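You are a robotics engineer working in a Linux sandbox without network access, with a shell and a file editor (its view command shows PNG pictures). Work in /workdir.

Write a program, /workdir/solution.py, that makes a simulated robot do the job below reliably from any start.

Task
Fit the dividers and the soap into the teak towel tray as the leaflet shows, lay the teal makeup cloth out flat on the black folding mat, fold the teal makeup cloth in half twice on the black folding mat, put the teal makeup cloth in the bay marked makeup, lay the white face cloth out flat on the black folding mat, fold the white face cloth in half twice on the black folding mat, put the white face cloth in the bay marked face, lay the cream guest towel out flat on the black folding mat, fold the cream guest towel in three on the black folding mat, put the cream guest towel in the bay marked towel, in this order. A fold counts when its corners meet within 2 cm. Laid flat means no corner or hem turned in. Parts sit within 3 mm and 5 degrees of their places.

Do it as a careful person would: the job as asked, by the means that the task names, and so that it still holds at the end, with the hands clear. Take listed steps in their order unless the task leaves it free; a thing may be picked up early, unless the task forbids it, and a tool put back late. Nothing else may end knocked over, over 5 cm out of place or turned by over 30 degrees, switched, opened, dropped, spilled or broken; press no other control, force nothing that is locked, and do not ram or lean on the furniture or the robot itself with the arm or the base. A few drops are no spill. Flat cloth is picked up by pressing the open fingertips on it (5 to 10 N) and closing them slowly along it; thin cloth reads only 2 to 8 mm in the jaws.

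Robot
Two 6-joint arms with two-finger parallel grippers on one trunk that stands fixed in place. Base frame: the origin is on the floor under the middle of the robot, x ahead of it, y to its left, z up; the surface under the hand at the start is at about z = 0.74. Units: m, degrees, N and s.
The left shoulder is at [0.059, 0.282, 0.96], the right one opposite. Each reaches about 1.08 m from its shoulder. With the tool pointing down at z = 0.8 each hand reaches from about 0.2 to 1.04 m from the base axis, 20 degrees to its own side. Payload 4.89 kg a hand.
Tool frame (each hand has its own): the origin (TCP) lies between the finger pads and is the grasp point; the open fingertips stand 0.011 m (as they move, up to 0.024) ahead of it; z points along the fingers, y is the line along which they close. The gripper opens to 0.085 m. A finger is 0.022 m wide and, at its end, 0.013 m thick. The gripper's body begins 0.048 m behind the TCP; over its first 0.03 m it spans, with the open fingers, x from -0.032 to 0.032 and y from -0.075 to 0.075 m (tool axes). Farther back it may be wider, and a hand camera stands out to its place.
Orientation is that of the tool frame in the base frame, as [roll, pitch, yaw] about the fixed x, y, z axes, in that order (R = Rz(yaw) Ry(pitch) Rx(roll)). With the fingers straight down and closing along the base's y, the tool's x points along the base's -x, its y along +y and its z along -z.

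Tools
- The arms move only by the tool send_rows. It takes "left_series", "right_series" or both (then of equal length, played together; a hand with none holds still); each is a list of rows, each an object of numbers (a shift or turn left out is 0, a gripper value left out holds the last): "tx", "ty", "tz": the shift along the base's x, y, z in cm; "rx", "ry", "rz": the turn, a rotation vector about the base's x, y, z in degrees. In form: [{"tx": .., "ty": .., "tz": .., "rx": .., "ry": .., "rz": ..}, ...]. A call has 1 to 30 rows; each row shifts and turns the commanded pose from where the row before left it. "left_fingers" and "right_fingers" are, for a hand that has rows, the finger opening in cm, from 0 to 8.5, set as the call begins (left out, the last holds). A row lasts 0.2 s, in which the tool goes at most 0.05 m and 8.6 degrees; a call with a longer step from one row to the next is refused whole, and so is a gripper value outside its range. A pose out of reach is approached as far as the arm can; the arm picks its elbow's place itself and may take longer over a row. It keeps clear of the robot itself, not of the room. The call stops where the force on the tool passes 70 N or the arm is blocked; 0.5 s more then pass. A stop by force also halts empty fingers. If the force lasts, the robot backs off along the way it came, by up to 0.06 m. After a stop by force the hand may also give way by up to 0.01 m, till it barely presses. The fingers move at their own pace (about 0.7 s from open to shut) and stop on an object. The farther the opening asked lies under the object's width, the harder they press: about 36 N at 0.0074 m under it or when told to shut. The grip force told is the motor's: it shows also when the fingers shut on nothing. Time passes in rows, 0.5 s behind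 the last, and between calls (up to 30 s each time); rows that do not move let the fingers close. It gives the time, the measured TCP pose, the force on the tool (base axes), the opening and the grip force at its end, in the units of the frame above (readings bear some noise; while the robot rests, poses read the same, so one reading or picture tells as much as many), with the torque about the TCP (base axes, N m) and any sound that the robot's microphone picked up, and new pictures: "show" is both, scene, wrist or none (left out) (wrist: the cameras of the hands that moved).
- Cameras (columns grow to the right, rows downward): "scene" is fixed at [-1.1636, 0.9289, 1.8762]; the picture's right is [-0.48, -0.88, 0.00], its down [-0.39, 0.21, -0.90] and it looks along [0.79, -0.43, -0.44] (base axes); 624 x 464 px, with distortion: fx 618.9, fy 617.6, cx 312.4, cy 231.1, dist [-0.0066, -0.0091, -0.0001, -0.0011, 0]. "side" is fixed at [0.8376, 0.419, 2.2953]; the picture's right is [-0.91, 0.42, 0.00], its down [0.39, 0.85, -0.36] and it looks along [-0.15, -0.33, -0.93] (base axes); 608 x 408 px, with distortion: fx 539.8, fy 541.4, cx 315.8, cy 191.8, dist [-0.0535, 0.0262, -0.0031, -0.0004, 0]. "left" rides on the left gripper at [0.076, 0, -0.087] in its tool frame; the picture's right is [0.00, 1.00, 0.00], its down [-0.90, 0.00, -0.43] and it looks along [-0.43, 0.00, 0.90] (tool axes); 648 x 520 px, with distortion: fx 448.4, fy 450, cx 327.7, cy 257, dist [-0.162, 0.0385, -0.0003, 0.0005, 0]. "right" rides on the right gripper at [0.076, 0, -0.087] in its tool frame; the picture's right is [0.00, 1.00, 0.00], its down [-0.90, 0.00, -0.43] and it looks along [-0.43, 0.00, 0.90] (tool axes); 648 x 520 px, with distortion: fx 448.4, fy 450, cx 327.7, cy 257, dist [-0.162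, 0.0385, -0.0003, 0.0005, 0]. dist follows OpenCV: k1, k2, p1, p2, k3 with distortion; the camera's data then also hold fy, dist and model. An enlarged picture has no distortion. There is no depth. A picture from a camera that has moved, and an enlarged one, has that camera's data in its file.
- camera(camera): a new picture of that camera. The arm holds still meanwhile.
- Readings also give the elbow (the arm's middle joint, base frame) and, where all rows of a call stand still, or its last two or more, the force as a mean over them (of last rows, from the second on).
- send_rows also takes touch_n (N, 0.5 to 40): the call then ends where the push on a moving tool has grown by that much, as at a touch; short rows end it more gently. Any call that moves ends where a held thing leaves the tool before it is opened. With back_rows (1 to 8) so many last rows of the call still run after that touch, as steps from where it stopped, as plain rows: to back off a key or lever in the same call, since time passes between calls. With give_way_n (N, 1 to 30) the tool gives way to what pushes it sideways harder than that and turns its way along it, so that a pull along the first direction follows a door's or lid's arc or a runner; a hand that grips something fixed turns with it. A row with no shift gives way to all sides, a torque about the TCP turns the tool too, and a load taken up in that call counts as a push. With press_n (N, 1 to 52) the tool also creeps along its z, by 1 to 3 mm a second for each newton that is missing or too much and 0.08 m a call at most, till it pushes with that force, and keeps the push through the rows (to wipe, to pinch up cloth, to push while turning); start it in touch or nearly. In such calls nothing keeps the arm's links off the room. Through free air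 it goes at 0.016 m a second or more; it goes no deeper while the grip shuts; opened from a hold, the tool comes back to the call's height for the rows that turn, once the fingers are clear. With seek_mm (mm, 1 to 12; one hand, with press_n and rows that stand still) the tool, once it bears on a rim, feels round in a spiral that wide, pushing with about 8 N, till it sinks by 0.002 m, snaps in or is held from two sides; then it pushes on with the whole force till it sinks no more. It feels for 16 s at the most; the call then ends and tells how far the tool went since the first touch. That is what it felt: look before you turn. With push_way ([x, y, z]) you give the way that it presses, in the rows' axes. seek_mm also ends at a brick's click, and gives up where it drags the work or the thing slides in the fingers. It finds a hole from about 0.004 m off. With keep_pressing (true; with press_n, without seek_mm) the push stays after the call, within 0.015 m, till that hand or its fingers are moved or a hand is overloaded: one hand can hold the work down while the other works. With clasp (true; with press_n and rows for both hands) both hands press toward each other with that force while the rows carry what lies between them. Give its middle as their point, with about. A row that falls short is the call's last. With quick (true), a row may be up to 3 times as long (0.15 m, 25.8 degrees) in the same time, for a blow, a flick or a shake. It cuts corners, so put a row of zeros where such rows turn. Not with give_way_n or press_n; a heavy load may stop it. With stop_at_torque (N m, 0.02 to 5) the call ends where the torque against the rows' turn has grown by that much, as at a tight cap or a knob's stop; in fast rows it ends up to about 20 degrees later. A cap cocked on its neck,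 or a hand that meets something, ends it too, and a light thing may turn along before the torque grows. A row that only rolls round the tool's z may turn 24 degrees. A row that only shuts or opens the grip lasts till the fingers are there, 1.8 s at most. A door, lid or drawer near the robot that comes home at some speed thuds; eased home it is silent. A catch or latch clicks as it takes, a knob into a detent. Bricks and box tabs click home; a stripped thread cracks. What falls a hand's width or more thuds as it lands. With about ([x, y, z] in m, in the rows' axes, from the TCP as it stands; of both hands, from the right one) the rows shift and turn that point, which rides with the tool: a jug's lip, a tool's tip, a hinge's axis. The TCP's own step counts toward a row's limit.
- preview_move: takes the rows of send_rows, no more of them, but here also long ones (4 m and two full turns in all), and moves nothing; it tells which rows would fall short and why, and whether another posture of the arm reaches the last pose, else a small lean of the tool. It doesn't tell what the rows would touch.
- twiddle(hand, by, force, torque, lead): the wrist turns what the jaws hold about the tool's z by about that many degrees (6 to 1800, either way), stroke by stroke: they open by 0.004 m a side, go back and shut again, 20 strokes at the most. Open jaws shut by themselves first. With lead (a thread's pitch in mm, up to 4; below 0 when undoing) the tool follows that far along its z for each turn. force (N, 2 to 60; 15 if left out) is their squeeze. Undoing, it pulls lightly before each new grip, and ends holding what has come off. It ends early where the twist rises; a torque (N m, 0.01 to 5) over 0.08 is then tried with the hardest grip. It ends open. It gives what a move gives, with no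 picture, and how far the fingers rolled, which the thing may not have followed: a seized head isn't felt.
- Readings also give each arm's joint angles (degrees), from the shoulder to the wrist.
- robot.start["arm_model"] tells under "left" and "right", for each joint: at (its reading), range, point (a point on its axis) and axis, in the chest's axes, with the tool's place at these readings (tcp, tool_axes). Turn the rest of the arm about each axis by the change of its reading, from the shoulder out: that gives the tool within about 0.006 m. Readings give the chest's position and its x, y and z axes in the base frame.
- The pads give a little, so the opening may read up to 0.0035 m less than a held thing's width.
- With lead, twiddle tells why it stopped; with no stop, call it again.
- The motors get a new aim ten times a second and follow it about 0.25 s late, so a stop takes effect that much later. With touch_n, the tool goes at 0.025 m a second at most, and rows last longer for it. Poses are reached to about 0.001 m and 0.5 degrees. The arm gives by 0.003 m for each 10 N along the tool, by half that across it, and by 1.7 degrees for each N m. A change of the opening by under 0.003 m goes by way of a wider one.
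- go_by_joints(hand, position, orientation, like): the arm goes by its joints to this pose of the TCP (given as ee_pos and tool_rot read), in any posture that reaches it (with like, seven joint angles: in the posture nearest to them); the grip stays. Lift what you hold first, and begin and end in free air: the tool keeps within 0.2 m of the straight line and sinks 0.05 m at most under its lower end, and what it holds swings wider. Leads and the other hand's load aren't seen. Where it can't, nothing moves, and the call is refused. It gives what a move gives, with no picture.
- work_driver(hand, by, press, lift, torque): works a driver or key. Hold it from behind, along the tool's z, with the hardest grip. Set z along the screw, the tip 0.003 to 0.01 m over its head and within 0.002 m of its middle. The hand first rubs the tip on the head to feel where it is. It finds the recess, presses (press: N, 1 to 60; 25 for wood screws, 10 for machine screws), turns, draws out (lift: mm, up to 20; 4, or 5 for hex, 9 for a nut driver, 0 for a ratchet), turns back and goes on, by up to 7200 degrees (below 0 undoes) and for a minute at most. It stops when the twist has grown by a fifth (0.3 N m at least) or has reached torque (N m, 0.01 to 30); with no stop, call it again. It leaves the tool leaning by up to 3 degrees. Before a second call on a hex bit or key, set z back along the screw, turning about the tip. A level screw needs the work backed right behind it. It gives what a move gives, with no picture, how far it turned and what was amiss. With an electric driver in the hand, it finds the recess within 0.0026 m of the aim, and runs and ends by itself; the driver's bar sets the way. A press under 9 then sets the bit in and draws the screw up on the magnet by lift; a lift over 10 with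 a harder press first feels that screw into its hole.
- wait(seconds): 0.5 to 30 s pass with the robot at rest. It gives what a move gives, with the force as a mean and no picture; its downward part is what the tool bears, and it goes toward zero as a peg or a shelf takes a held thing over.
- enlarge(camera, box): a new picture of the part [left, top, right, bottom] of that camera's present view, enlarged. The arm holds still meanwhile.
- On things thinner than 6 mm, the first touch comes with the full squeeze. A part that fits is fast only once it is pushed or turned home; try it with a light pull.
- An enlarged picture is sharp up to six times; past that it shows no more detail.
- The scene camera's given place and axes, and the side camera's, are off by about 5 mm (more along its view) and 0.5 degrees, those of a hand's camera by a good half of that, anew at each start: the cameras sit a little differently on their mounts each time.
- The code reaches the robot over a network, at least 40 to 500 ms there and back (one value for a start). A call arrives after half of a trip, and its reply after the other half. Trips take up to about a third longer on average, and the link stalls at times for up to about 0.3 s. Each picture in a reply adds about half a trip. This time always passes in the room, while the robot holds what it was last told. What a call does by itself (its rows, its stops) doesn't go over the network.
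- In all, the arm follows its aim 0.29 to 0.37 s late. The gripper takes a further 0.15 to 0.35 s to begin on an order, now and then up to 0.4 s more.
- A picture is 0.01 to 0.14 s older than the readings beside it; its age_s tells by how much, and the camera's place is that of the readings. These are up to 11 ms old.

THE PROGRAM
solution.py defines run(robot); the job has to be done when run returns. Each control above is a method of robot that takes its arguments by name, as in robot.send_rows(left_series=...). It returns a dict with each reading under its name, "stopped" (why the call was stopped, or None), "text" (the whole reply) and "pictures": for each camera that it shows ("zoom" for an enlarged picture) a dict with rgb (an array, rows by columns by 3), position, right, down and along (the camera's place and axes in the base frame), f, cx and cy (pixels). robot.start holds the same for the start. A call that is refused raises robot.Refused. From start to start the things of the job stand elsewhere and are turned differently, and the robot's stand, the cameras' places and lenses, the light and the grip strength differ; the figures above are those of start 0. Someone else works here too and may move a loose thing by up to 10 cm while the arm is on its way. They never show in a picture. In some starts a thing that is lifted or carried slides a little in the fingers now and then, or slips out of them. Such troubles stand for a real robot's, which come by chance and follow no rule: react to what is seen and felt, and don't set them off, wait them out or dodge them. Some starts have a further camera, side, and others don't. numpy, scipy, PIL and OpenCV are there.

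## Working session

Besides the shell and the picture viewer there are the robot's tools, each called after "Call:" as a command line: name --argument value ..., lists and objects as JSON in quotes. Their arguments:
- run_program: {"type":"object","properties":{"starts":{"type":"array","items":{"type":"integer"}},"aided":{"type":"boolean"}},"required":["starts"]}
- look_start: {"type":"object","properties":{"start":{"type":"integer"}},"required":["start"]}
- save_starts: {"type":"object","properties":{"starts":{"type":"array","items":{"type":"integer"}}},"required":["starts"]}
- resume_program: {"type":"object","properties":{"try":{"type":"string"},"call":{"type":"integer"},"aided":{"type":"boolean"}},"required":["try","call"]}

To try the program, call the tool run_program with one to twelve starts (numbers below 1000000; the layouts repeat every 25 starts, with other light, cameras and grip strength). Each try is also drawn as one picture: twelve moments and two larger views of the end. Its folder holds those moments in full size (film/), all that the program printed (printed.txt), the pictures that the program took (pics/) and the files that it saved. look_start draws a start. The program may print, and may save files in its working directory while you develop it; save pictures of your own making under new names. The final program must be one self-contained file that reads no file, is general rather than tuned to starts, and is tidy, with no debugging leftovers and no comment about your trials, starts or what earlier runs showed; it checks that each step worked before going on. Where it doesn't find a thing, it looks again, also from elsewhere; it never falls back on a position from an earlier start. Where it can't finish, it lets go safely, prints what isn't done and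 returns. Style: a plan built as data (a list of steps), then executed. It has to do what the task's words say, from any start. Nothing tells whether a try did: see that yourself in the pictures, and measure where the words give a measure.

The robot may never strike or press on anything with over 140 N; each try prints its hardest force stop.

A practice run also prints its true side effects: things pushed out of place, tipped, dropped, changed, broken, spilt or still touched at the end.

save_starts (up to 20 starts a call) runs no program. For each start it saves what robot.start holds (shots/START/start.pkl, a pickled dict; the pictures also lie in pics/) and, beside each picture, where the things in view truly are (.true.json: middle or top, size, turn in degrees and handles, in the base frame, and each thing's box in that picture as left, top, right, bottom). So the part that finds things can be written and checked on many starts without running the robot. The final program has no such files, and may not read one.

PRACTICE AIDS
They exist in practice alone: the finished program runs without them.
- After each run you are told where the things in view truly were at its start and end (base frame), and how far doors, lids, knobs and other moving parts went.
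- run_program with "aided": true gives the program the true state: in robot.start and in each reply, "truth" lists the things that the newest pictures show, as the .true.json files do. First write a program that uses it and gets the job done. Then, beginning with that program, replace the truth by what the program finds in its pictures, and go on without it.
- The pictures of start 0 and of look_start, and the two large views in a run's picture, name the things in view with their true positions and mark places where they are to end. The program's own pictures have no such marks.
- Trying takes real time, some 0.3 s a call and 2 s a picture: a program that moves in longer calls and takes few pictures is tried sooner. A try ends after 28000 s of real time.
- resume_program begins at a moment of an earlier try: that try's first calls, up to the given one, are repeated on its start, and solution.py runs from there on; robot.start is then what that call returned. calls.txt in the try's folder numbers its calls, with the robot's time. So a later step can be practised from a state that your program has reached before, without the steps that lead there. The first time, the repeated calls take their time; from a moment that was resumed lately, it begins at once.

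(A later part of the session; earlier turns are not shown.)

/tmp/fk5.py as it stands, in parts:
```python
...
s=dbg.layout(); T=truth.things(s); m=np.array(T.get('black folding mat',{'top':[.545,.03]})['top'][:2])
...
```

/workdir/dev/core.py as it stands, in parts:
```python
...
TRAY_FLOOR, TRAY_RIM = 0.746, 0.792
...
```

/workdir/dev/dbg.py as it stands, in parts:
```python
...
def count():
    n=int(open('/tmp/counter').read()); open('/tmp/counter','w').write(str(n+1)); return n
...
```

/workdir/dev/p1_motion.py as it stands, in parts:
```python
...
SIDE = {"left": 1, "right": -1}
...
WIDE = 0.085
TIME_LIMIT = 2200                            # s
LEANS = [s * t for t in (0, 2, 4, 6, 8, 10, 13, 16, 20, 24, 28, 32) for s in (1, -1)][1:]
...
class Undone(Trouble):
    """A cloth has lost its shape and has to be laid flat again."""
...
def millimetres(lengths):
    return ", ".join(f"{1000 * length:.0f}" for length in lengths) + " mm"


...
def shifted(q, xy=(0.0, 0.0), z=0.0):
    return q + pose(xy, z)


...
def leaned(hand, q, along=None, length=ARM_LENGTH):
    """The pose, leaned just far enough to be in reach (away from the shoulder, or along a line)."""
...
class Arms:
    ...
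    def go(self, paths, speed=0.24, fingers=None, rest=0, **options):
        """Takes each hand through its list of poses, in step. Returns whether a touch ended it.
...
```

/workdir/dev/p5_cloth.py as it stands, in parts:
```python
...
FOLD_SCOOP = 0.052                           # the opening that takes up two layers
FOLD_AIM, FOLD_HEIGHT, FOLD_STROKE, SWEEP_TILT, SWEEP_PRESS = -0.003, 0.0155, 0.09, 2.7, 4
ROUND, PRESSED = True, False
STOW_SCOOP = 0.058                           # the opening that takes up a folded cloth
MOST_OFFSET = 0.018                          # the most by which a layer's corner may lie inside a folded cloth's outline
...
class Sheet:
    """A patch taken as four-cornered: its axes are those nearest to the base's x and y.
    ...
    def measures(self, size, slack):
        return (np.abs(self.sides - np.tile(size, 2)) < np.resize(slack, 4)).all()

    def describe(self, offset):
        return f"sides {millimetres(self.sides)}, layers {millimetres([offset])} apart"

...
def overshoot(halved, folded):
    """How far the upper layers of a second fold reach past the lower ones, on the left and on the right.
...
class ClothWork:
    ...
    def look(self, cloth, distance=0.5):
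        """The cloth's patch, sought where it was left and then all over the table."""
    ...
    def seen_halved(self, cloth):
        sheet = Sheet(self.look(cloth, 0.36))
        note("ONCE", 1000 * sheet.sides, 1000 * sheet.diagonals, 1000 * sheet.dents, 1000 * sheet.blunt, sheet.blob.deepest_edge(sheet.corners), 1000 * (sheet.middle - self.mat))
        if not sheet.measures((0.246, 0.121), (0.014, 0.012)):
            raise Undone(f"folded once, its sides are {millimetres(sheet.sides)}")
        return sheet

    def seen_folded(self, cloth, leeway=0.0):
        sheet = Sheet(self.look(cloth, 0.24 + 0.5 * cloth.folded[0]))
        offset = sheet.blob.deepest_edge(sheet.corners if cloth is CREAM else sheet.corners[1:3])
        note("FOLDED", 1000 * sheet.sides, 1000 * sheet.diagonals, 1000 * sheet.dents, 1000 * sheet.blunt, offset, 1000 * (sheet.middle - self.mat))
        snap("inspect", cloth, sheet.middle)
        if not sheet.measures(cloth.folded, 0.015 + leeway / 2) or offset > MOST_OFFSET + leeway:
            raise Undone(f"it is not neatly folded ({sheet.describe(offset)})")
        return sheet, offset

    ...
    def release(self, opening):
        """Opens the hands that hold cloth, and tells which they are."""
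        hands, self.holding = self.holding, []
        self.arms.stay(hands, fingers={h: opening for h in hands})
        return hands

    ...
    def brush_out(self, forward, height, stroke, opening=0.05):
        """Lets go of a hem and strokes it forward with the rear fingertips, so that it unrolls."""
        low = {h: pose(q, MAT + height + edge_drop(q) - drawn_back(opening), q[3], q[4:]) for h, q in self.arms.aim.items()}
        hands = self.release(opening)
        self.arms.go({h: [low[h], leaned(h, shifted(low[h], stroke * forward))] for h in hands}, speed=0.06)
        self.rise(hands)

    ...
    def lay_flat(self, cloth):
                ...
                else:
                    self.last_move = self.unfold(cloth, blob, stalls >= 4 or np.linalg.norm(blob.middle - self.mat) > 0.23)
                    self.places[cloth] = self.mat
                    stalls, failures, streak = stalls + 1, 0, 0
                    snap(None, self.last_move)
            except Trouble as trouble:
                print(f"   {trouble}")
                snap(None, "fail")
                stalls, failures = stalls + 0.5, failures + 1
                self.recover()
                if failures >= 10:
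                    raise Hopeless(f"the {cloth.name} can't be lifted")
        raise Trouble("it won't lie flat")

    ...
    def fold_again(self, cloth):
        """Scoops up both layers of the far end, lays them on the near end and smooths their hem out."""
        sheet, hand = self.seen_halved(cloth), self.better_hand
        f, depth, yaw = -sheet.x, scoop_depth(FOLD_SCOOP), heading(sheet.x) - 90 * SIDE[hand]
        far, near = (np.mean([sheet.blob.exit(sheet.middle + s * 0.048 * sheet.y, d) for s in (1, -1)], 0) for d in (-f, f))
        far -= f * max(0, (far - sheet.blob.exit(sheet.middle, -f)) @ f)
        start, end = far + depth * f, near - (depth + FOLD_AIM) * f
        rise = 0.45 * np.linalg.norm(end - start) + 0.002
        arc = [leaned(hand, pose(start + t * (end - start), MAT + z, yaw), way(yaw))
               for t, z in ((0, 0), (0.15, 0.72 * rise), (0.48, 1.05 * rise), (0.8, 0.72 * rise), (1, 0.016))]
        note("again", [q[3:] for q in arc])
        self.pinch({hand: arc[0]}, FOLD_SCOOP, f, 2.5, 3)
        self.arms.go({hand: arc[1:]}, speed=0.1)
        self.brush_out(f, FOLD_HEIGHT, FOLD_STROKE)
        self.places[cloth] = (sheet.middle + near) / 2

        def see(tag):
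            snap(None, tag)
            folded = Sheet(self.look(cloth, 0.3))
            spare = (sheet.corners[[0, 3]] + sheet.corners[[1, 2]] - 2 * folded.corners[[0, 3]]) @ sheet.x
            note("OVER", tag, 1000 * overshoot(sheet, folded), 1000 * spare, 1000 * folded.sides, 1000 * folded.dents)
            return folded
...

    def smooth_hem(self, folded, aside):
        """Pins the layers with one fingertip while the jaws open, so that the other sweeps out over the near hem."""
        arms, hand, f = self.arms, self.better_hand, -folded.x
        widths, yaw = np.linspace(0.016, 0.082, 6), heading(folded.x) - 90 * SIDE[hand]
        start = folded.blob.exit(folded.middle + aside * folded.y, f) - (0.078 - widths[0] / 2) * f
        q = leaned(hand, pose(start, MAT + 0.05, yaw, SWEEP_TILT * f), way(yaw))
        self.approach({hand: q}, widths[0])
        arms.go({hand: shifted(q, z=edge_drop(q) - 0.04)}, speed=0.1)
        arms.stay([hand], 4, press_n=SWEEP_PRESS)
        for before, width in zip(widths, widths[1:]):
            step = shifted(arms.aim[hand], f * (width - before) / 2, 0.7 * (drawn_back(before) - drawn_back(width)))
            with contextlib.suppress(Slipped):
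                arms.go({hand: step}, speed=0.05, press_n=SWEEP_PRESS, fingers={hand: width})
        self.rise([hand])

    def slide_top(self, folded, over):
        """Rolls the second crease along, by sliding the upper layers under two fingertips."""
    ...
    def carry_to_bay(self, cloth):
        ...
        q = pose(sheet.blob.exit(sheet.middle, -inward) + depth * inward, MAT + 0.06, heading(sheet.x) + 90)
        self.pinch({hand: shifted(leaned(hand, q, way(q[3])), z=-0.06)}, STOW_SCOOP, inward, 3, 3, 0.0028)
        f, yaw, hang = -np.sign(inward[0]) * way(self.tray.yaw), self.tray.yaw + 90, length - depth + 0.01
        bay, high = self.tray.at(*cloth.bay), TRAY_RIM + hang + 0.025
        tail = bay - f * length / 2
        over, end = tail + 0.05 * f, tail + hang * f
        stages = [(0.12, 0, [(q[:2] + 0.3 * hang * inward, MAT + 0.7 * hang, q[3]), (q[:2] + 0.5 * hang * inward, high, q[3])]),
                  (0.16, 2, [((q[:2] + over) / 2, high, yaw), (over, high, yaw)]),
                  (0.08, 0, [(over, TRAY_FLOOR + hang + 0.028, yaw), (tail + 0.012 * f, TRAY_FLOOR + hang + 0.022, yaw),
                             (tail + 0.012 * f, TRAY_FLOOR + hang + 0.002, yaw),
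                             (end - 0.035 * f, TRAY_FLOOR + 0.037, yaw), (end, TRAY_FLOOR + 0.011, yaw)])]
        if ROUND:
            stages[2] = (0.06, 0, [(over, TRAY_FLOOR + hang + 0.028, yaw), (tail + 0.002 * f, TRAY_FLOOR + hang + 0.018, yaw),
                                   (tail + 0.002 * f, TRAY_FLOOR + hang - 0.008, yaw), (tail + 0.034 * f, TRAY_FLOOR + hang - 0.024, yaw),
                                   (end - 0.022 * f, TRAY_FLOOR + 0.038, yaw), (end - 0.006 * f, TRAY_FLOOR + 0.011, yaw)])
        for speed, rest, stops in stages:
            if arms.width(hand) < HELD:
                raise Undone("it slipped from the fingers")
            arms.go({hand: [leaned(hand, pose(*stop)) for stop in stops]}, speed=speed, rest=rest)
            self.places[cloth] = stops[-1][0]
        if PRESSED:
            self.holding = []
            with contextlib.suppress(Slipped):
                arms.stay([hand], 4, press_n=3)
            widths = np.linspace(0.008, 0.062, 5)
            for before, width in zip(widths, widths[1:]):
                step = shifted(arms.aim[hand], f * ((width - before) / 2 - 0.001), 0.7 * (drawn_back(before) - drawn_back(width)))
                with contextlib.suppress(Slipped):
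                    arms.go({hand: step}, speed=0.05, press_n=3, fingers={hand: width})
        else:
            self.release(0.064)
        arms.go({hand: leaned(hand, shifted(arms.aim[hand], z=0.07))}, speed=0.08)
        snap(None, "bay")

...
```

```bash
cd /workdir; cp solution.py dev/driver028.txt; cp dev/p5_cloth.py dev/old_p5k.txt; grep -rhos "FOLD_AIM[^=]*= *[-0-9.]*," /tmp/*.py /tmp/j/*.py dev/*.txt 2>/dev/null | sort | uniq -c; grep -h "^# ONCE" runs/028_start*/log.txt | cut -c1-50 | tr -s ' ' | tr '\n' ';' | cut -c1-1200; echo
python - <<'E'
p='/workdir/dev/p5_cloth.py'; s=open(p).read()
def rep(a,b):
    global s
    assert s.count(a)==1,(a,s.count(a)); s=s.replace(a,b)
def between(a,b,new):
    global s
    i=s.index(a); j=s.index(b,i); s=s[:i]+new+s[j:]
rep("""FOLD_AIM, FOLD_HEIGHT, FOLD_STROKE, SWEEP_TILT, SWEEP_PRESS = -0.003, 0.0155, 0.09, 2.7, 4
ROUND, PRESSED = True, False
""","""FOLD_SHORT = 0.006                           # how far short of the lower hem the upper one is put down, as it unrolls
OVERLAP = 0.006                              # how far the upper hem should reach past the lower one, as carrying draws it back
SWEEP_PRESS = 4                              # push of the fingertips that smooth a hem (N)
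""")
rep("near - (depth + FOLD_AIM) * f","near - (depth + FOLD_SHORT) * f")
between("        self.brush_out(f, FOLD_HEIGHT, FOLD_STROKE)","    def smooth_hem",'''        self.brush_out(f, 0.0155, 0.09)
        self.places[cloth] = (sheet.middle + near) / 2
        folded = Sheet(self.look(cloth, 0.3))
        if not folded.measures(cloth.folded, 0.03):
            raise Undone(f"folded twice, its sides are {millimetres(folded.sides)}")
        for side in (SIDE[hand], -SIDE[hand]):
            self.smooth_hem(folded, 0.034 * side)
        folded = Sheet(self.look(cloth, 0.3))
        most = 2 * (folded.size[0] - 0.12) + 0.006
        over = np.clip(overshoot(sheet, folded).mean(), -most, most) - OVERLAP
        if 0.01 < abs(over) < 0.04:
            self.slide_top(folded, np.clip(over, -0.02, 0.02))
        folded, offset = self.seen_folded(cloth)
        if folded.size[0] > cloth.folded[0] + MOST_OFFSET / 2:
            raise Undone(f"one hem reaches past the other ({folded.describe(offset)})")
        return folded.describe(offset)

''')
rep("SWEEP_TILT * f","2.7 * f")
between("                  (0.08, 0, [(over, TRAY_FLOOR + hang + 0.028, yaw), (tail + 0.012","        for speed, rest, stops in stages:",
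'''                  (0.06, 0, [(over, TRAY_FLOOR + hang + 0.028, yaw), (tail + 0.002 * f, TRAY_FLOOR + hang + 0.018, yaw),
                             (tail + 0.002 * f, TRAY_FLOOR + hang - 0.008, yaw), (tail + 0.034 * f, TRAY_FLOOR + hang - 0.024, yaw),
                             (end - 0.022 * f, TRAY_FLOOR + 0.038, yaw), (end - 0.006 * f, TRAY_FLOOR + 0.011, yaw)])]
''')
between("        if PRESSED:","        arms.go({hand: leaned(hand, shifted(arms.aim[hand], z=0.07))}, speed=0.08)","        self.release(0.06)\n")
rep("stalls, failures = stalls + 0.5, failures + 1","stalls, failures, streak = stalls + 0.5, failures + 1, 3")
rep("if not sheet.measures(cloth.folded, 0.015 + leeway / 2)","if not sheet.measures(cloth.folded, 0.017 + leeway / 2)")
open(p,'w').write(s)
E
sed -i 's/^TIME_LIMIT = 2200 /TIME_LIMIT = 1800 /' dev/p1_motion.py
python dev/build.py /workdir/solution.py; cd /tmp/x_start7 && timeout 100 python /tmp/fk5.py 2>&1 | tail -22 | cut -c1-170
```

```text
      1 FOLD_AIM, FOLD_HEIGHT, FOLD_STROKE, FOLD_TILT, SMOOTH = 0.0,
      1 FOLD_AIM, FOLD_HEIGHT, FOLD_STROKE, SWEEP_TILT, SWEEP_PRESS = -0.003,
      1 FOLD_AIM, FOLD_HEIGHT, FOLD_STROKE, SWEEP_TILT, SWEEP_PRESS = 0.01,
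      3 FOLD_AIM=0.0,
      1 FOLD_AIM=0.008,
# ONCE [248.212 124.21 250.099 124.44 ] [3.767 1.;# ONCE [248.471 123.929 249.716 124.731] [3.206 0.;# ONCE [250.936 122.924 241.936 122.703] [2.615 3.;# ONCE [253.928 124.128 244.913 123.102] [2.219 5.;# ONCE [254.535 122.631 243.049 127.13 ] [11.49 ;# ONCE [252.018 121.382 243.481 127.35 ] [10.382 ;# ONCE [242.588 122.058 250.311 125.305] [3.426 1.;# ONCE [242.047 122.083 250.698 125.432] [3.615 1.;# ONCE [250.712 125.838 246.609 124.621] [3.73 2.;# ONCE [250.436 125.857 247.059 124.631] [3.6 1.;# ONCE [243.293 124.338 256.595 123.826] [1.469 1.;# ONCE [243.118 124.097 256.96 123.996] [1.775 1.;# ONCE [244.906 121.339 257.335 128.923] [ 8.4 ;# ONCE [244.756 121.064 247.839 126.46 ] [2.387 0.;# ONCE [245.228 120.78 247.518 126.431] [2.67 0.;# ONCE [248.816 123.66 247.134 125.951] [4.442 1.;# ONCE [249.051 124.042 247.221 126.267] [4.743 1.;# ONCE [249.517 124.458 243.435 123.354] [4.393 1.;# ONCE [249.55 124.226 243.376 123.536] [4.22 1.;# ONCE [250.182 126.224 245.002 122.842] [2.356 1.;# ONCE [249.735 125.362 245.174 123.05 ] [1.417 1.;# ONCE [244.122 124.784 250.526 124.37 ] [2.721 1.;# ONCE [244.593 125.112 249.86 124.339] [2.664 0.;# ONCE [251.023 121.236 249.666 125.298] [2.

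unused in spot {'tray'}
unused import numpy
undefined set()
1812 lines; longest 132
0 s, done: find the mat and calibrate the hand cameras
0 s, done: fit the long divider
0 s, done: fit the short divider
0 s, done: fit the soap
129 s, done: lay the teal makeup cloth out flat (5 moves, sides 245, 245, 245, 245 mm, corners rounded by 1, 1, 1, 1 mm, 97 % of its area)
158 s, done: fold the teal makeup cloth in half (sides 245, 123, 245, 123 mm)
221 s, done: fold the teal makeup cloth in half again (sides 123, 123, 123, 123 mm, layers 0 mm apart)
250 s, done: put the teal makeup cloth in its bay
377 s, done: lay the white face cloth out flat (5 moves, sides 245, 245, 245, 245 mm, corners rounded by 1, 1, 1, 1 mm, 97 % of its area)
406 s, done: fold the white face cloth in half (sides 245, 123, 245, 123 mm)
469 s, done: fold the white face cloth in half again (sides 123, 123, 123, 123 mm, layers 0 mm apart)
498 s, failed: put the white face cloth in its bay: test
652 s, done: lay the white face cloth out flat (6 moves, sides 245, 245, 245, 245 mm, corners rounded by 1, 1, 1, 1 mm, 97 % of its area)
681 s, done: fold the white face cloth in half (sides 245, 123, 245, 123 mm)
744 s, done: fold the white face cloth in half again (sides 123, 123, 123, 123 mm, layers 0 mm apart)
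773 s, done: put the white face cloth in its bay
914 s, done: lay the cream guest towel out flat (5 moves, sides 245, 320, 245, 320 mm, corners rounded by 1, 1, 1, 1 mm, 97 % of its area)
940 s, done: fold the cream guest towel in three (sides 245, 109, 245, 109 mm, layers 0 mm apart)
976 s, done: put the cream guest towel in its bay
978 s, done: take the hands clear
7 [ 0.545 -0.02 ] noroute 0 t 978.2 cpu 22
```

```bash
cd /workdir; sed -i 's/^FOLD_SHORT = 0.006 /FOLD_SHORT = 0.005 /; s/sheet.measures((0.246, 0.121), (0.014, 0.012))/sheet.measures((0.246, 0.122), (0.014, 0.01))/' dev/p5_cloth.py; python dev/build.py /workdir/solution.py; cp solution.py dev/clean_B.txt; python -c "import ast;ast.parse(open('solution.py').read())"; grep -n "FOLD_SHORT\|TIME_LIMIT\|note(\|snap(\|draw(\|open(" solution.py
```

```text
unused in spot {'tray'}
unused import numpy
undefined set()
1812 lines; longest 132
25:TIME_LIMIT = 1800                            # s
228:        if self.reading["time_s"] > TIME_LIMIT:
1101:FOLD_SHORT = 0.005                           # how far short of the lower hem the upper one is put down, as it unrolls
1645:        start, end = far + depth * f, near - (depth + FOLD_SHORT) * f
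```

Call:
run_program --starts '[62,63,64,65,66,67,68,69,70,71]'

```text
start 62: the program ran to its end; ended at 1822 s after 765 calls; force stops 0; side effects: none; picture: runs/029_start62/film.png
truly, at the start (base frame, m): long divider middle [1.001, -0.313, 0.763], turned -91.0 degrees; short divider middle [0.921, -0.339, 0.767], turned -95.0 degrees; green bath soap middle [0.882, -0.078, 0.755], turned 15.0 degrees; teal makeup cloth middle [0.625, 0.329, 0.757]; black folding mat top [0.645, -0.02, 0.743], turned -90.0 degrees; bay marked makeup top [0.779, -0.324, 0.746], turned -90.0 degrees; white face cloth middle [0.837, 0.393, 0.758]; bay marked face top [0.597, -0.324, 0.746], turned -90.0 degrees; cream guest towel middle [0.925, 0.11, 0.758]; bay marked towel top [0.719, -0.482, 0.746], turned -90.0 degrees; teak towel tray middle [0.688, -0.4, 0.766], turned -90.0 degrees
truly, at the end (base frame, m): long divider middle [0.687, -0.402, 0.769], turned -180.0 degrees; short divider middle [0.687, -0.323, 0.769], turned -90.0 degrees; green bath soap middle [0.538, -0.496, 0.761], turned -90.0 degrees; teal makeup cloth middle [0.778, -0.324, 0.753]; black folding mat top [0.645, -0.02, 0.743], turned -90.0 degrees; bay marked makeup top [0.778, -0.323, 0.746], turned -90.0 degrees; white face cloth middle [0.604, -0.33, 0.752]; bay marked face top [0.596, -0.323, 0.746], turned -90.0 degrees; cream guest towel middle [0.675, 0.008, 0.746]; bay marked towel top [0.718, -0.481, 0.746], turned -90.0 degrees; slotted beech block middle [0.944, -0.283, 0.75], turned -95.0 degrees; teak towel tray middle [0.687, -0.399, 0.766], turned -90.0 degrees; slotted beech block middle [0.934, -0.398, 0.75], turned -95.0 degrees; leaflet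 middle [1.129, -0.43, 0.873], turned -90.0 degrees
24 s, done: find the mat and calibrate the hand cameras
78 s, done: fit the long divider
126 s, done: fit the short divider
166 s, done: fit the soap
403 s, done: lay the teal makeup cloth out flat (7 moves, sides 240, 241, 247, 249 mm, corners rounded by 1, 4, 1, 4 mm, 96 % of its area)
443 s, done: fold the teal makeup cloth in half (sides 242, 119, 255, 127 mm)
525 s, done: fold the teal makeup cloth in half again (sides 126, 130, 136, 126 mm, layers 9 mm apart)
566 s, done: put the teal makeup cloth in its bay (sides 121, 123, 127, 124 mm, layers 12 mm apart)
692 s, done: lay the white face cloth out flat (4 moves, sides 247, 250, 241, 241 mm, corners rounded by 4, 4, 4, 2 mm, 96 % of its area)
740 s, done: fold the white face cloth in half (sides 250, 121, 252, 120 mm)
824 s, done: fold the white face cloth in half again (sides 129, 126, 123, 123 mm, layers 0 mm apart)
865 s, done: put the white face cloth in its bay (sides 111, 121, 110, 122 mm, layers 0 mm apart)
Stopping: the job has taken too long
Not done: lay the cream guest towel out flat; fold the cream guest towel in three; put the cream guest towel in its bay; take the hands clear

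start 63: the program ran to its end; ended at 1814 s after 770 calls; force stops 0; side effects: none; picture: runs/029_start63/film.png
truly, at the start (base frame, m): long divider middle [0.964, -0.395, 0.767], turned -88.0 degrees; short divider middle [0.931, -0.373, 0.767], turned -88.0 degrees; green bath soap middle [0.923, -0.07, 0.755], turned -51.0 degrees; teal makeup cloth middle [0.547, 0.285, 0.758]; black folding mat top [0.645, -0.02, 0.743], turned -90.0 degrees; bay marked makeup top [0.779, -0.324, 0.746], turned -90.0 degrees; white face cloth middle [0.8, 0.38, 0.759]; bay marked face top [0.597, -0.324, 0.746], turned -90.0 degrees; cream guest towel middle [0.875, 0.06, 0.761]; bay marked towel top [0.719, -0.482, 0.746], turned -90.0 degrees
truly, at the end (base frame, m): long divider middle [0.686, -0.402, 0.769], turned -180.0 degrees; short divider middle [0.687, -0.323, 0.769], turned -90.0 degrees; green bath soap middle [0.536, -0.496, 0.761], turned -90.0 degrees; teal makeup cloth middle [0.772, -0.318, 0.755]; black folding mat top [0.645, -0.02, 0.743], turned -90.0 degrees; bay marked makeup top [0.777, -0.324, 0.746], turned -90.0 degrees; white face cloth middle [0.59, -0.329, 0.757]; bay marked face top [0.595, -0.324, 0.746], turned -90.0 degrees; cream guest towel middle [0.645, -0.028, 0.745]; bay marked towel top [0.717, -0.482, 0.746], turned -90.0 degrees; teak towel tray middle [0.686, -0.4, 0.766], turned -90.0 degrees
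30 s, done: find the mat and calibrate the hand cameras
86 s, done: fit the long divider
138 s, done: fit the short divider
176 s, done: fit the soap
354 s, done: lay the teal makeup cloth out flat (6 moves, sides 249, 245, 241, 244 mm, corners rounded by 2, 6, 4, 2 mm, 97 % of its area)
390 s, done: fold the teal makeup cloth in half (sides 244, 124, 247, 125 mm)
466 s, done: fold the teal makeup cloth in half again (sides 115, 127, 141, 125 mm, layers 9 mm apart)
511 s, failed: put the teal makeup cloth in its bay: it has not stayed neatly folded (sides 110, 126, 128, 108 mm, layers 27 mm apart)
737 s, done: lay the teal makeup cloth out flat (9 moves, sides 250, 244, 243, 243 mm, corners rounded by 6, 3, 8, 1 mm, 96 % of its area)
781 s, done: fold the teal makeup cloth in half (sides 258, 127, 238, 116 mm)
868 s, done: fold the teal makeup cloth in half again (sides 126, 127, 134, 128 mm, layers 0 mm apart)
910 s, done: put the teal makeup cloth in its bay (sides 117, 138, 117, 119 mm, layers 0 mm apart)
   stopped in row 3 (right hand): the held thing left the tool; the commanded pose is now the measured one
1124 s, done: lay the white face cloth out flat (7 moves, sides 246, 241, 247, 250 mm, corners rounded by 3, 1, 1, 3 mm, 97 % of its area)
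1167 s, done: fold the white face cloth in half (sides 247, 124, 247, 125 mm)
1240 s, done: fold the white face cloth in half again (sides 122, 121, 128, 127 mm, layers 6 mm apart)
1282 s, failed: put the white face cloth in its bay: it has not stayed neatly folded (sides 126, 118, 115, 124 mm, layers 31 mm apart)
1438 s, done: lay the white face cloth out flat (5 moves, sides 246, 245, 245, 241 mm, corners rounded by 1, 6, 3, 3 mm, 96 % of its area)
1478 s, done: fold the white face cloth in half (sides 247, 124, 248, 125 mm)
1569 s, done: fold the white face cloth in half again (sides 128, 126, 129, 126 mm, layers 0 mm apart)
1616 s, done: put the white face cloth in its bay (sides 107, 124, 120, 122 mm, layers 0 mm apart)
Stopping: the job has taken too long
Not done: lay the cream guest towel out flat; fold the cream guest towel in three; put the cream guest towel in its bay; take the hands clear

start 64: the program ran to its end; ended at 1859 s after 747 calls; force stops 0; side effects: none; picture: runs/029_start64/film.png
truly, at the start (base frame, m): long divider middle [0.989, -0.509, 0.767], turned -89.0 degrees; short divider middle [0.955, -0.488, 0.767], turned -89.0 degrees; green bath soap middle [0.936, -0.248, 0.755], turned -87.0 degrees; teal makeup cloth middle [0.655, 0.215, 0.758]; black folding mat top [0.695, -0.17, 0.743], turned -90.0 degrees; bay marked makeup top [0.829, -0.474, 0.746], turned -90.0 degrees; white face cloth middle [0.864, 0.162, 0.758]; bay marked face top [0.647, -0.474, 0.746], turned -90.0 degrees; cream guest towel middle [0.955, -0.108, 0.759]; bay marked towel top [0.769, -0.632, 0.746], turned -90.0 degrees; teak towel tray middle [0.738, -0.55, 0.766], turned -90.0 degrees
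truly, at the end (base frame, m): long divider middle [0.736, -0.552, 0.769], turned 180.0 degrees; short divider middle [0.736, -0.472, 0.769], turned -90.0 degrees; green bath soap middle [0.586, -0.645, 0.761], turned -90.0 degrees; teal makeup cloth middle [0.821, -0.472, 0.754]; black folding mat top [0.695, -0.17, 0.743], turned -90.0 degrees; bay marked makeup top [0.827, -0.473, 0.746], turned -90.0 degrees; white face cloth middle [0.648, -0.473, 0.752]; bay marked face top [0.645, -0.473, 0.746], turned -90.0 degrees; cream guest towel middle [0.768, -0.633, 0.752]; bay marked towel top [0.767, -0.631, 0.746], turned -90.0 degrees; teak towel tray middle [0.736, -0.549, 0.766], turned -90.0 degrees; slotted beech block middle [0.977, -0.545, 0.75], turned -88.0 degrees; slotted beech block middle [0.974, -0.429, 0.75], turned -88.0 degrees; leaflet middle [1.137, -0.569, 0.873], turned -92.0 degrees
30 s, done: find the mat and calibrate the hand cameras
85 s, done: fit the long divider
135 s, done: fit the short divider
170 s, done: fit the soap
362 s, done: lay the teal makeup cloth out flat (6 moves, sides 237, 238, 243, 245 mm, corners rounded by 2, 1, 4, 3 mm, 94 % of its area)
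411 s, done: fold the teal makeup cloth in half (sides 244, 115, 248, 122 mm)
499 s, done: fold the teal makeup cloth in half again (sides 128, 132, 132, 123 mm, layers 0 mm apart)
550 s, done: put the teal makeup cloth in its bay (sides 124, 129, 127, 118 mm, layers 0 mm apart)
643 s, done: lay the white face cloth out flat (3 moves, sides 242, 245, 249, 245 mm, corners rounded by 1, 3, 3, 2 mm, 97 % of its area)
679 s, done: fold the white face cloth in half (sides 246, 123, 244, 124 mm)
757 s, done: fold the white face cloth in half again (sides 125, 131, 134, 124 mm, layers 0 mm apart)
800 s, done: put the white face cloth in its bay (sides 113, 123, 121, 123 mm, layers 5 mm apart)
1466 s, done: lay the cream guest towel out flat (22 moves, sides 242, 314, 234, 330 mm, corners rounded by 10, 1, 3, 7 mm, 95 % of its area)
1502 s, failed: fold the cream guest towel in three: it is not neatly folded (sides 245, 104, 255, 111 mm, layers 20 mm apart)
1762 s, done: lay the cream guest towel out flat (8 moves, sides 248, 326, 241, 322 mm, corners rounded by 1, 9, 4, 5 mm, 98 % of its area)
1800 s, done: fold the cream guest towel in three (sides 248, 119, 255, 115 mm, layers 17 mm apart)
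1854 s, done: put the cream guest towel in its bay (sides 244, 123, 237, 110 mm, layers 0 mm apart)
Stopping: the job has taken too long
Not done: take the hands clear

start 65: the program ran to its end; ended at 1805 s after 754 calls; force stops 0; side effects: none; picture: runs/029_start65/film.png
truly, at the start (base frame, m): long divider middle [0.993, -0.556, 0.763], turned -91.0 degrees; short divider middle [0.912, -0.418, 0.767], turned -91.0 degrees; green bath soap middle [0.903, -0.241, 0.755], turned 96.0 degrees; teal makeup cloth middle [0.599, 0.184, 0.765]; black folding mat top [0.645, -0.12, 0.743], turned -90.0 degrees; bay marked makeup top [0.779, -0.424, 0.746], turned -90.0 degrees; white face cloth middle [0.795, 0.26, 0.76]; bay marked face top [0.597, -0.424, 0.746], turned -90.0 degrees; cream guest towel middle [0.924, -0.009, 0.758]; bay marked towel top [0.719, -0.582, 0.746], turned -90.0 degrees; teak towel tray middle [0.688, -0.5, 0.766], turned -90.0 degrees
truly, at the end (base frame, m): long divider middle [0.687, -0.501, 0.769], turned 180.0 degrees; short divider middle [0.688, -0.422, 0.769], turned -90.0 degrees; green bath soap middle [0.538, -0.594, 0.761], turned 90.0 degrees; teal makeup cloth middle [0.773, -0.422, 0.752]; black folding mat top [0.645, -0.12, 0.743], turned -90.0 degrees; bay marked makeup top [0.779, -0.422, 0.746], turned -90.0 degrees; white face cloth middle [0.574, -0.418, 0.759]; bay marked face top [0.597, -0.422, 0.746], turned -90.0 degrees; cream guest towel middle [0.609, -0.034, 0.75]; bay marked towel top [0.718, -0.58, 0.746], turned -90.0 degrees
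30 s, done: find the mat and calibrate the hand cameras
88 s, done: fit the long divider
140 s, done: fit the short divider
179 s, done: fit the soap
330 s, done: lay the teal makeup cloth out flat (5 moves, sides 246, 247, 243, 245 mm, corners rounded by 4, 1, 5, 2 mm, 96 % of its area)
372 s, done: fold the teal makeup cloth in half (sides 253, 120, 241, 126 mm)
439 s, done: fold the teal makeup cloth in half again (sides 129, 127, 124, 126 mm, layers 8 mm apart)
483 s, done: put the teal makeup cloth in its bay (sides 115, 123, 117, 123 mm, layers 8 mm apart)
780 s, done: lay the white face cloth out flat (10 moves, sides 244, 246, 246, 245 mm, corners rounded by 10, 1, 5, 3 mm, 96 % of its area)
825 s, done: fold the white face cloth in half (sides 247, 116, 246, 116 mm)
904 s, done: fold the white face cloth in half again (sides 123, 123, 125, 121 mm, layers 17 mm apart)
947 s, failed: put the white face cloth in its bay: it has not stayed neatly folded (sides 114, 118, 117, 123 mm, layers 24 mm apart)
1206 s, done: lay the white face cloth out flat (9 moves, sides 238, 248, 241, 241 mm, corners rounded by 2, 3, 2, 2 mm, 94 % of its area)
1251 s, done: fold the white face cloth in half (sides 239, 121, 255, 120 mm)
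1332 s, done: fold the white face cloth in half again (sides 123, 133, 125, 124 mm, layers 0 mm apart)
1376 s, done: put the white face cloth in its bay (sides 111, 124, 112, 118 mm, layers 0 mm apart)
1720 s, done: lay the cream guest towel out flat (10 moves, sides 248, 318, 245, 325 mm, corners rounded by 5, 1, 7, 5 mm, 98 % of its area)
1765 s, failed: fold the cream guest towel in three: it is not neatly folded (sides 255, 118, 250, 116 mm, layers 25 mm apart)
Stopping: the job has taken too long
Not done: lay the cream guest towel out flat; fold the cream guest towel in three; put the cream guest towel in its bay; take the hands clear

start 66: the program ran to its end; ended at 1809 s after 747 calls; force stops 0; side effects: none; picture: runs/029_start66/film.png
truly, at the start (base frame, m): long divider middle [0.947, -0.424, 0.767], turned -97.0 degrees; short divider middle [0.917, -0.398, 0.767], turned -97.0 degrees; green bath soap middle [0.869, -0.163, 0.755], turned -25.0 degrees; teal makeup cloth middle [0.555, 0.234, 0.755]; black folding mat top [0.645, -0.12, 0.743], turned -90.0 degrees; bay marked makeup top [0.779, -0.424, 0.746], turned -90.0 degrees; white face cloth middle [0.812, 0.314, 0.758]; bay marked face top [0.597, -0.424, 0.746], turned -90.0 degrees; cream guest towel middle [0.919, 0.001, 0.759]; bay marked towel top [0.719, -0.582, 0.746], turned -90.0 degrees; teak towel tray middle [0.688, -0.5, 0.766], turned -90.0 degrees
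truly, at the end (base frame, m): long divider middle [0.685, -0.501, 0.769], turned -180.0 degrees; short divider middle [0.685, -0.422, 0.769], turned -90.0 degrees; green bath soap middle [0.535, -0.595, 0.761], turned -90.0 degrees; teal makeup cloth middle [0.77, -0.42, 0.755]; black folding mat top [0.645, -0.12, 0.743], turned -90.0 degrees; bay marked makeup top [0.776, -0.422, 0.746], turned -90.0 degrees; white face cloth middle [0.582, -0.423, 0.757]; bay marked face top [0.594, -0.422, 0.746], turned -90.0 degrees; cream guest towel middle [0.619, -0.047, 0.749]; bay marked towel top [0.716, -0.58, 0.746], turned -90.0 degrees; slotted beech block middle [0.942, -0.343, 0.75], turned -97.0 degrees; teak towel tray middle [0.685, -0.498, 0.766], turned -90.0 degrees; slotted beech block middle [0.928, -0.457, 0.75], turned -97.0 degrees
30 s, done: find the mat and calibrate the hand cameras
88 s, done: fit the long divider
140 s, done: fit the short divider
192 s, done: fit the soap
377 s, done: lay the teal makeup cloth out flat (6 moves, sides 242, 240, 246, 243 mm, corners rounded by 1, 1, 2, 1 mm, 95 % of its area)
412 s, done: fold the teal makeup cloth in half (sides 245, 123, 250, 121 mm)
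494 s, done: fold the teal makeup cloth in half again (sides 127, 125, 131, 126 mm, layers 0 mm apart)
545 s, done: put the teal makeup cloth in its bay (sides 115, 126, 120, 120 mm, layers 0 mm apart)
   stopped in row 15 (left hand): the held thing left the tool; the commanded pose is now the measured one
762 s, done: lay the white face cloth out flat (7 moves, sides 247, 246, 249, 241 mm, corners rounded by 5, 1, 1, 4 mm, 97 % of its area)
807 s, done: fold the white face cloth in half (sides 248, 123, 250, 124 mm)
875 s, failed: fold the white face cloth in half again: one hem reaches past the other (sides 131, 127, 140, 122 mm, layers 0 mm apart)
1084 s, done: lay the white face cloth out flat (7 moves, sides 245, 242, 245, 244 mm, corners rounded by 4, 0, 3, 7 mm, 96 % of its area)
1127 s, done: fold the white face cloth in half (sides 244, 124, 250, 126 mm)
1193 s, done: fold the white face cloth in half again (sides 124, 133, 125, 125 mm, layers 0 mm apart)
1236 s, done: put the white face cloth in its bay (sides 120, 124, 117, 122 mm, layers 0 mm apart)
   an arm fell short of its aim
1507 s, done: lay the cream guest towel out flat (9 moves, sides 242, 316, 245, 326 mm, corners rounded by 6, 4, 0, 4 mm, 97 % of its area)
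1548 s, failed: fold the cream guest towel in three: it is not neatly folded (sides 250, 116, 250, 119 mm, layers 18 mm apart)
Stopping: the job has taken too long
Not done: lay the cream guest towel out flat; fold the cream guest towel in three; put the cream guest towel in its bay; take the hands clear

start 67: the program ran to its end; ended at 1806 s after 749 calls; force stops 0; side effects: none; picture: runs/029_start67/film.png
truly, at the start (base frame, m): long divider middle [0.844, -0.338, 0.767], turned -86.0 degrees; short divider middle [0.81, -0.318, 0.767], turned -86.0 degrees; green bath soap middle [0.823, -0.032, 0.755], turned -80.0 degrees; teal makeup cloth middle [0.517, 0.366, 0.759]; black folding mat top [0.545, 0.03, 0.743], turned -90.0 degrees; bay marked makeup top [0.679, -0.274, 0.746], turned -90.0 degrees; white face cloth middle [0.718, 0.449, 0.758]; bay marked face top [0.497, -0.274, 0.746], turned -90.0 degrees; cream guest towel middle [0.82, 0.156, 0.763]; bay marked towel top [0.619, -0.432, 0.746], turned -90.0 degrees; teak towel tray middle [0.588, -0.35, 0.766], turned -90.0 degrees; slotted beech block middle [0.823, -0.26, 0.75], turned -86.0 degrees; slotted beech block middle [0.832, -0.374, 0.75], turned -86.0 degrees
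truly, at the end (base frame, m): long divider middle [0.587, -0.351, 0.769], turned 180.0 degrees; short divider middle [0.586, -0.272, 0.769], turned -90.0 degrees; green bath soap middle [0.436, -0.444, 0.761], turned -90.0 degrees; teal makeup cloth middle [0.547, 0.025, 0.746]; black folding mat top [0.545, 0.03, 0.743], turned -90.0 degrees; bay marked makeup top [0.678, -0.272, 0.746], turned -90.0 degrees; white face cloth middle [0.718, 0.449, 0.758]; bay marked face top [0.496, -0.272, 0.746], turned -90.0 degrees; cream guest towel middle [0.82, 0.155, 0.763]; bay marked towel top [0.617, -0.43, 0.746], turned -90.0 degrees; teak towel tray middle [0.587, -0.348, 0.766], turned -90.0 degrees
20 s, done: find the mat and calibrate the hand cameras
71 s, done: fit the long divider
118 s, done: fit the short divider
164 s, done: fit the soap
272 s, done: lay the teal makeup cloth out flat (4 moves, sides 242, 245, 243, 244 mm, corners rounded by 3, 2, 3, 1 mm, 96 % of its area)
311 s, done: fold the teal makeup cloth in half (sides 247, 121, 247, 127 mm)
341 s, failed: fold the teal makeup cloth in half again: folded twice, its sides are 144, 149, 216, 83 mm
   the pinch is empty
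   the pinch is empty
1518 s, failed: lay the teal makeup cloth out flat: it won't lie flat
Stopping: the job has taken too long
Not done: lay the teal makeup cloth out flat; fold the teal makeup cloth in half; fold the teal makeup cloth in half again; put the teal makeup cloth in its bay; lay the white face cloth out flat; fold the white face cloth in half; fold the white face cloth in half again; put the white face cloth in its bay; lay the cream guest towel out flat; fold the cream guest towel in three; put the cream guest towel in its bay; take the hands clear

start 68: the program ran to its end; ended at 1804 s after 782 calls; force stops 0; side effects: none; picture: runs/029_start68/film.png
truly, at the start (base frame, m): long divider middle [0.899, -0.33, 0.767], turned -90.0 degrees; short divider middle [0.866, -0.308, 0.767], turned -90.0 degrees; green bath soap middle [0.86, -0.012, 0.755], turned 43.0 degrees; teal makeup cloth middle [0.563, 0.379, 0.761]; black folding mat top [0.595, 0.03, 0.743], turned -90.0 degrees; bay marked makeup top [0.729, -0.274, 0.746], turned -90.0 degrees; white face cloth middle [0.792, 0.466, 0.756]; bay marked face top [0.547, -0.274, 0.746], turned -90.0 degrees; cream guest towel middle [0.9, 0.167, 0.763]; bay marked towel top [0.669, -0.432, 0.746], turned -90.0 degrees; teak towel tray middle [0.638, -0.35, 0.766], turned -90.0 degrees
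truly, at the end (base frame, m): long divider middle [0.636, -0.354, 0.769], turned -180.0 degrees; short divider middle [0.636, -0.273, 0.769], turned -90.0 degrees; green bath soap middle [0.486, -0.447, 0.761], turned 90.0 degrees; teal makeup cloth middle [0.725, -0.275, 0.755]; black folding mat top [0.595, 0.03, 0.743], turned -90.0 degrees; bay marked makeup top [0.727, -0.274, 0.746], turned -90.0 degrees; white face cloth middle [0.536, -0.273, 0.757]; bay marked face top [0.545, -0.274, 0.746], turned -90.0 degrees; cream guest towel middle [0.62, 0.165, 0.758]; bay marked towel top [0.667, -0.432, 0.746], turned -90.0 degrees; teak towel tray middle [0.636, -0.35, 0.766], turned -90.0 degrees
24 s, done: find the mat and calibrate the hand cameras
73 s, done: fit the long divider
121 s, done: fit the short divider
168 s, done: fit the soap
284 s, done: lay the teal makeup cloth out flat (4 moves, sides 248, 244, 244, 238 mm, corners rounded by 0, 4, 2, 0 mm, 96 % of its area)
325 s, done: fold the teal makeup cloth in half (sides 253, 125, 242, 124 mm)
402 s, done: fold the teal makeup cloth in half again (sides 124, 131, 127, 127 mm, layers 0 mm apart)
443 s, done: put the teal makeup cloth in its bay (sides 121, 130, 130, 131 mm, layers 0 mm apart)
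542 s, done: lay the white face cloth out flat (4 moves, sides 242, 249, 248, 244 mm, corners rounded by 3, 2, 6, 3 mm, 97 % of its area)
585 s, done: fold the white face cloth in half (sides 243, 123, 253, 124 mm)
659 s, done: fold the white face cloth in half again (sides 122, 128, 133, 125 mm, layers 0 mm apart)
704 s, done: put the white face cloth in its bay (sides 121, 125, 114, 123 mm, layers 0 mm apart)
1391 s, done: lay the cream guest towel out flat (24 moves, sides 238, 331, 248, 314 mm, corners rounded by 0, 4, 8, 0 mm, 97 % of its area)
1423 s, failed: fold the cream guest towel in three: an arm fell short of its aim
1432 s, failed: fold the cream guest towel in three: it no longer lies flat on the mat
1662 s, done: lay the cream guest towel out flat (8 moves, sides 247, 318, 246, 325 mm, corners rounded by 9, 2, 1, 6 mm, 98 % of its area)
1701 s, done: fold the cream guest towel in three (sides 250, 110, 250, 104 mm, layers 0 mm apart)
1749 s, failed: put the cream guest towel in its bay: it has not stayed neatly folded (sides 232, 91, 229, 153 mm, layers 0 mm apart)
Stopping: the job has taken too long
Not done: lay the cream guest towel out flat; fold the cream guest towel in three; put the cream guest towel in its bay; take the hands clear

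start 69: the program ran to its end; ended at 1398 s after 531 calls; force stops 0; side effects: none; picture: runs/029_start69/film.png
truly, at the start (base frame, m): long divider middle [0.961, -0.215, 0.767], turned -88.0 degrees; short divider middle [0.927, -0.194, 0.767], turned -88.0 degrees; green bath soap middle [0.855, 0.039, 0.755], turned -180.0 degrees; teal makeup cloth middle [0.587, 0.401, 0.761]; black folding mat top [0.645, 0.08, 0.743], turned -90.0 degrees; bay marked makeup top [0.779, -0.224, 0.746], turned -90.0 degrees; white face cloth middle [0.83, 0.45, 0.757]; bay marked face top [0.597, -0.224, 0.746], turned -90.0 degrees; cream guest towel middle [0.924, 0.197, 0.764]; bay marked towel top [0.719, -0.382, 0.746], turned -90.0 degrees
truly, at the end (base frame, m): long divider middle [0.69, -0.313, 0.769], turned -178.0 degrees; short divider middle [0.688, -0.234, 0.769], turned -88.0 degrees; green bath soap middle [0.543, -0.41, 0.761], turned 92.0 degrees; teal makeup cloth middle [0.774, -0.234, 0.755]; black folding mat top [0.645, 0.08, 0.743], turned -90.0 degrees; bay marked makeup top [0.778, -0.232, 0.746], turned -88.0 degrees; white face cloth middle [0.6, -0.237, 0.752]; bay marked face top [0.596, -0.237, 0.746], turned -88.0 degrees; cream guest towel middle [0.72, -0.389, 0.75]; bay marked towel top [0.723, -0.391, 0.746], turned -88.0 degrees; teak towel tray middle [0.69, -0.31, 0.766], turned -88.0 degrees
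33 s, done: find the mat and calibrate the hand cameras
99 s, done: fit the long divider
157 s, done: fit the short divider
219 s, done: fit the soap
386 s, done: lay the teal makeup cloth out flat (5 moves, sides 244, 246, 246, 244 mm, corners rounded by 8, 1, 5, 2 mm, 96 % of its area)
432 s, done: fold the teal makeup cloth in half (sides 242, 124, 252, 126 mm)
520 s, done: fold the teal makeup cloth in half again (sides 125, 125, 127, 128 mm, layers 0 mm apart)
572 s, done: put the teal makeup cloth in its bay (sides 103, 126, 114, 122 mm, layers 9 mm apart)
823 s, done: lay the white face cloth out flat (9 moves, sides 244, 242, 244, 246 mm, corners rounded by 7, 1, 1, 4 mm, 96 % of its area)
873 s, done: fold the white face cloth in half (sides 248, 125, 244, 122 mm)
962 s, done: fold the white face cloth in half again (sides 140, 129, 123, 126 mm, layers 0 mm apart)
1013 s, done: put the white face cloth in its bay (sides 129, 131, 120, 120 mm, layers 0 mm apart)
1293 s, done: lay the cream guest towel out flat (8 moves, sides 245, 326, 244, 321 mm, corners rounded by 3, 3, 2, 1 mm, 98 % of its area)
1338 s, done: fold the cream guest towel in three (sides 245, 116, 250, 110 mm, layers 10 mm apart)
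1393 s, done: put the cream guest towel in its bay (sides 236, 117, 243, 116 mm, layers 0 mm apart)
1398 s, done: take the hands clear

start 70: the program ran to its end; ended at 953 s after 438 calls; force stops 0; side effects: none; picture: runs/029_start70/film.png
truly, at the start (base frame, m): long divider middle [0.945, -0.379, 0.767], turned -95.0 degrees; short divider middle [0.914, -0.354, 0.767], turned -95.0 degrees; green bath soap middle [0.932, -0.048, 0.755], turned -87.0 degrees; teal makeup cloth middle [0.57, 0.265, 0.758]; black folding mat top [0.645, -0.02, 0.743], turned -90.0 degrees; bay marked makeup top [0.779, -0.324, 0.746], turned -90.0 degrees; white face cloth middle [0.784, 0.381, 0.757]; bay marked face top [0.597, -0.324, 0.746], turned -90.0 degrees; cream guest towel middle [0.886, 0.135, 0.759]; bay marked towel top [0.719, -0.482, 0.746], turned -90.0 degrees; teak towel tray middle [0.688, -0.4, 0.766], turned -90.0 degrees
truly, at the end (base frame, m): long divider middle [0.687, -0.403, 0.769], turned -180.0 degrees; short divider middle [0.687, -0.323, 0.769], turned -90.0 degrees; green bath soap middle [0.537, -0.496, 0.761], turned -90.0 degrees; teal makeup cloth middle [0.774, -0.321, 0.754]; black folding mat top [0.645, -0.02, 0.743], turned -90.0 degrees; bay marked makeup top [0.778, -0.323, 0.746], turned -90.0 degrees; white face cloth middle [0.598, -0.323, 0.752]; bay marked face top [0.596, -0.323, 0.746], turned -90.0 degrees; cream guest towel middle [0.717, -0.484, 0.751]; bay marked towel top [0.718, -0.481, 0.746], turned -90.0 degrees; teak towel tray middle [0.687, -0.399, 0.766], turned -90.0 degrees
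25 s, done: find the mat and calibrate the hand cameras
76 s, done: fit the long divider
123 s, done: fit the short divider
156 s, done: fit the soap
277 s, done: lay the teal makeup cloth out flat (4 moves, sides 248, 240, 241, 248 mm, corners rounded by 5, 0, 3, 1 mm, 96 % of its area)
319 s, done: fold the teal makeup cloth in half (sides 247, 124, 241, 125 mm)
402 s, done: fold the teal makeup cloth in half again (sides 124, 124, 132, 127 mm, layers 9 mm apart)
448 s, done: put the teal makeup cloth in its bay (sides 118, 128, 121, 120 mm, layers 0 mm apart)
534 s, done: lay the white face cloth out flat (3 moves, sides 247, 246, 246, 243 mm, corners rounded by 1, 3, 2, 3 mm, 97 % of its area)
574 s, done: fold the white face cloth in half (sides 248, 122, 249, 125 mm)
639 s, done: fold the white face cloth in half again (sides 124, 129, 133, 125 mm, layers 0 mm apart)
681 s, done: put the white face cloth in its bay (sides 116, 123, 125, 117 mm, layers 6 mm apart)
868 s, done: lay the cream guest towel out flat (6 moves, sides 249, 314, 243, 329 mm, corners rounded by 4, 3, 3, 7 mm, 97 % of its area)
898 s, done: fold the cream guest towel in three (sides 249, 114, 249, 111 mm, layers 13 mm apart)
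950 s, done: put the cream guest towel in its bay (sides 232, 115, 237, 113 mm, layers 0 mm apart)
953 s, done: take the hands clear

start 71: the program ran to its end; ended at 1501 s after 666 calls; force stops 0; side effects: none; picture: runs/029_start71/film.png
truly, at the start (base frame, m): long divider middle [0.945, -0.303, 0.767], turned -86.0 degrees; short divider middle [0.911, -0.282, 0.767], turned -86.0 degrees; green bath soap middle [0.834, -0.168, 0.755], turned 102.0 degrees; teal makeup cloth middle [0.555, 0.313, 0.757]; black folding mat top [0.645, -0.02, 0.743], turned -90.0 degrees; bay marked makeup top [0.779, -0.324, 0.746], turned -90.0 degrees; white face cloth middle [0.789, 0.385, 0.754]; bay marked face top [0.597, -0.324, 0.746], turned -90.0 degrees; cream guest towel middle [0.888, 0.129, 0.763]; bay marked towel top [0.719, -0.482, 0.746], turned -90.0 degrees; teak towel tray middle [0.688, -0.4, 0.766], turned -90.0 degrees
truly, at the end (base frame, m): long divider middle [0.688, -0.402, 0.769], turned 180.0 degrees; short divider middle [0.688, -0.322, 0.769], turned -90.0 degrees; green bath soap middle [0.537, -0.494, 0.761], turned 90.0 degrees; teal makeup cloth middle [0.759, -0.328, 0.757]; black folding mat top [0.645, -0.02, 0.743], turned -90.0 degrees; white face cloth middle [0.592, -0.321, 0.755]; bay marked face top [0.596, -0.322, 0.746], turned -90.0 degrees; cream guest towel middle [0.726, -0.483, 0.751]; bay marked towel top [0.718, -0.48, 0.746], turned -90.0 degrees; teak towel tray middle [0.687, -0.398, 0.766], turned -90.0 degrees
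30 s, done: find the mat and calibrate the hand cameras
83 s, done: fit the long divider
129 s, done: fit the short divider
164 s, done: fit the soap
266 s, done: lay the teal makeup cloth out flat (4 moves, sides 250, 247, 241, 248 mm, corners rounded by 5, 4, 1, 5 mm, 98 % of its area)
307 s, done: fold the teal makeup cloth in half (sides 246, 121, 248, 124 mm)
340 s, failed: fold the teal makeup cloth in half again: folded twice, its sides are 139, 125, 203, 139 mm
552 s, done: lay the teal makeup cloth out flat (7 moves, sides 246, 243, 244, 248 mm, corners rounded by 5, 0, 1, 6 mm, 97 % of its area)
593 s, done: fold the teal makeup cloth in half (sides 248, 120, 250, 122 mm)
657 s, done: fold the teal makeup cloth in half again (sides 126, 129, 129, 126 mm, layers 7 mm apart)
699 s, done: put the teal makeup cloth in its bay (sides 120, 129, 120, 122 mm, layers 0 mm apart)
1073 s, done: lay the white face cloth out flat (14 moves, sides 243, 248, 241, 245 mm, corners rounded by 1, 4, 10, 6 mm, 96 % of its area)
1116 s, done: fold the white face cloth in half (sides 241, 119, 249, 118 mm)
1179 s, done: fold the white face cloth in half again (sides 120, 131, 133, 116 mm, layers 0 mm apart)
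1228 s, done: put the white face cloth in its bay (sides 117, 126, 125, 112 mm, layers 0 mm apart)
1410 s, done: lay the cream guest towel out flat (7 moves, sides 247, 322, 242, 319 mm, corners rounded by 2, 8, 0, 3 mm, 97 % of its area)
1450 s, done: fold the cream guest towel in three (sides 247, 119, 254, 112 mm, layers 0 mm apart)
1498 s, done: put the cream guest towel in its bay (sides 235, 117, 253, 117 mm, layers 0 mm apart)
1501 s, done: take the hands clear
```

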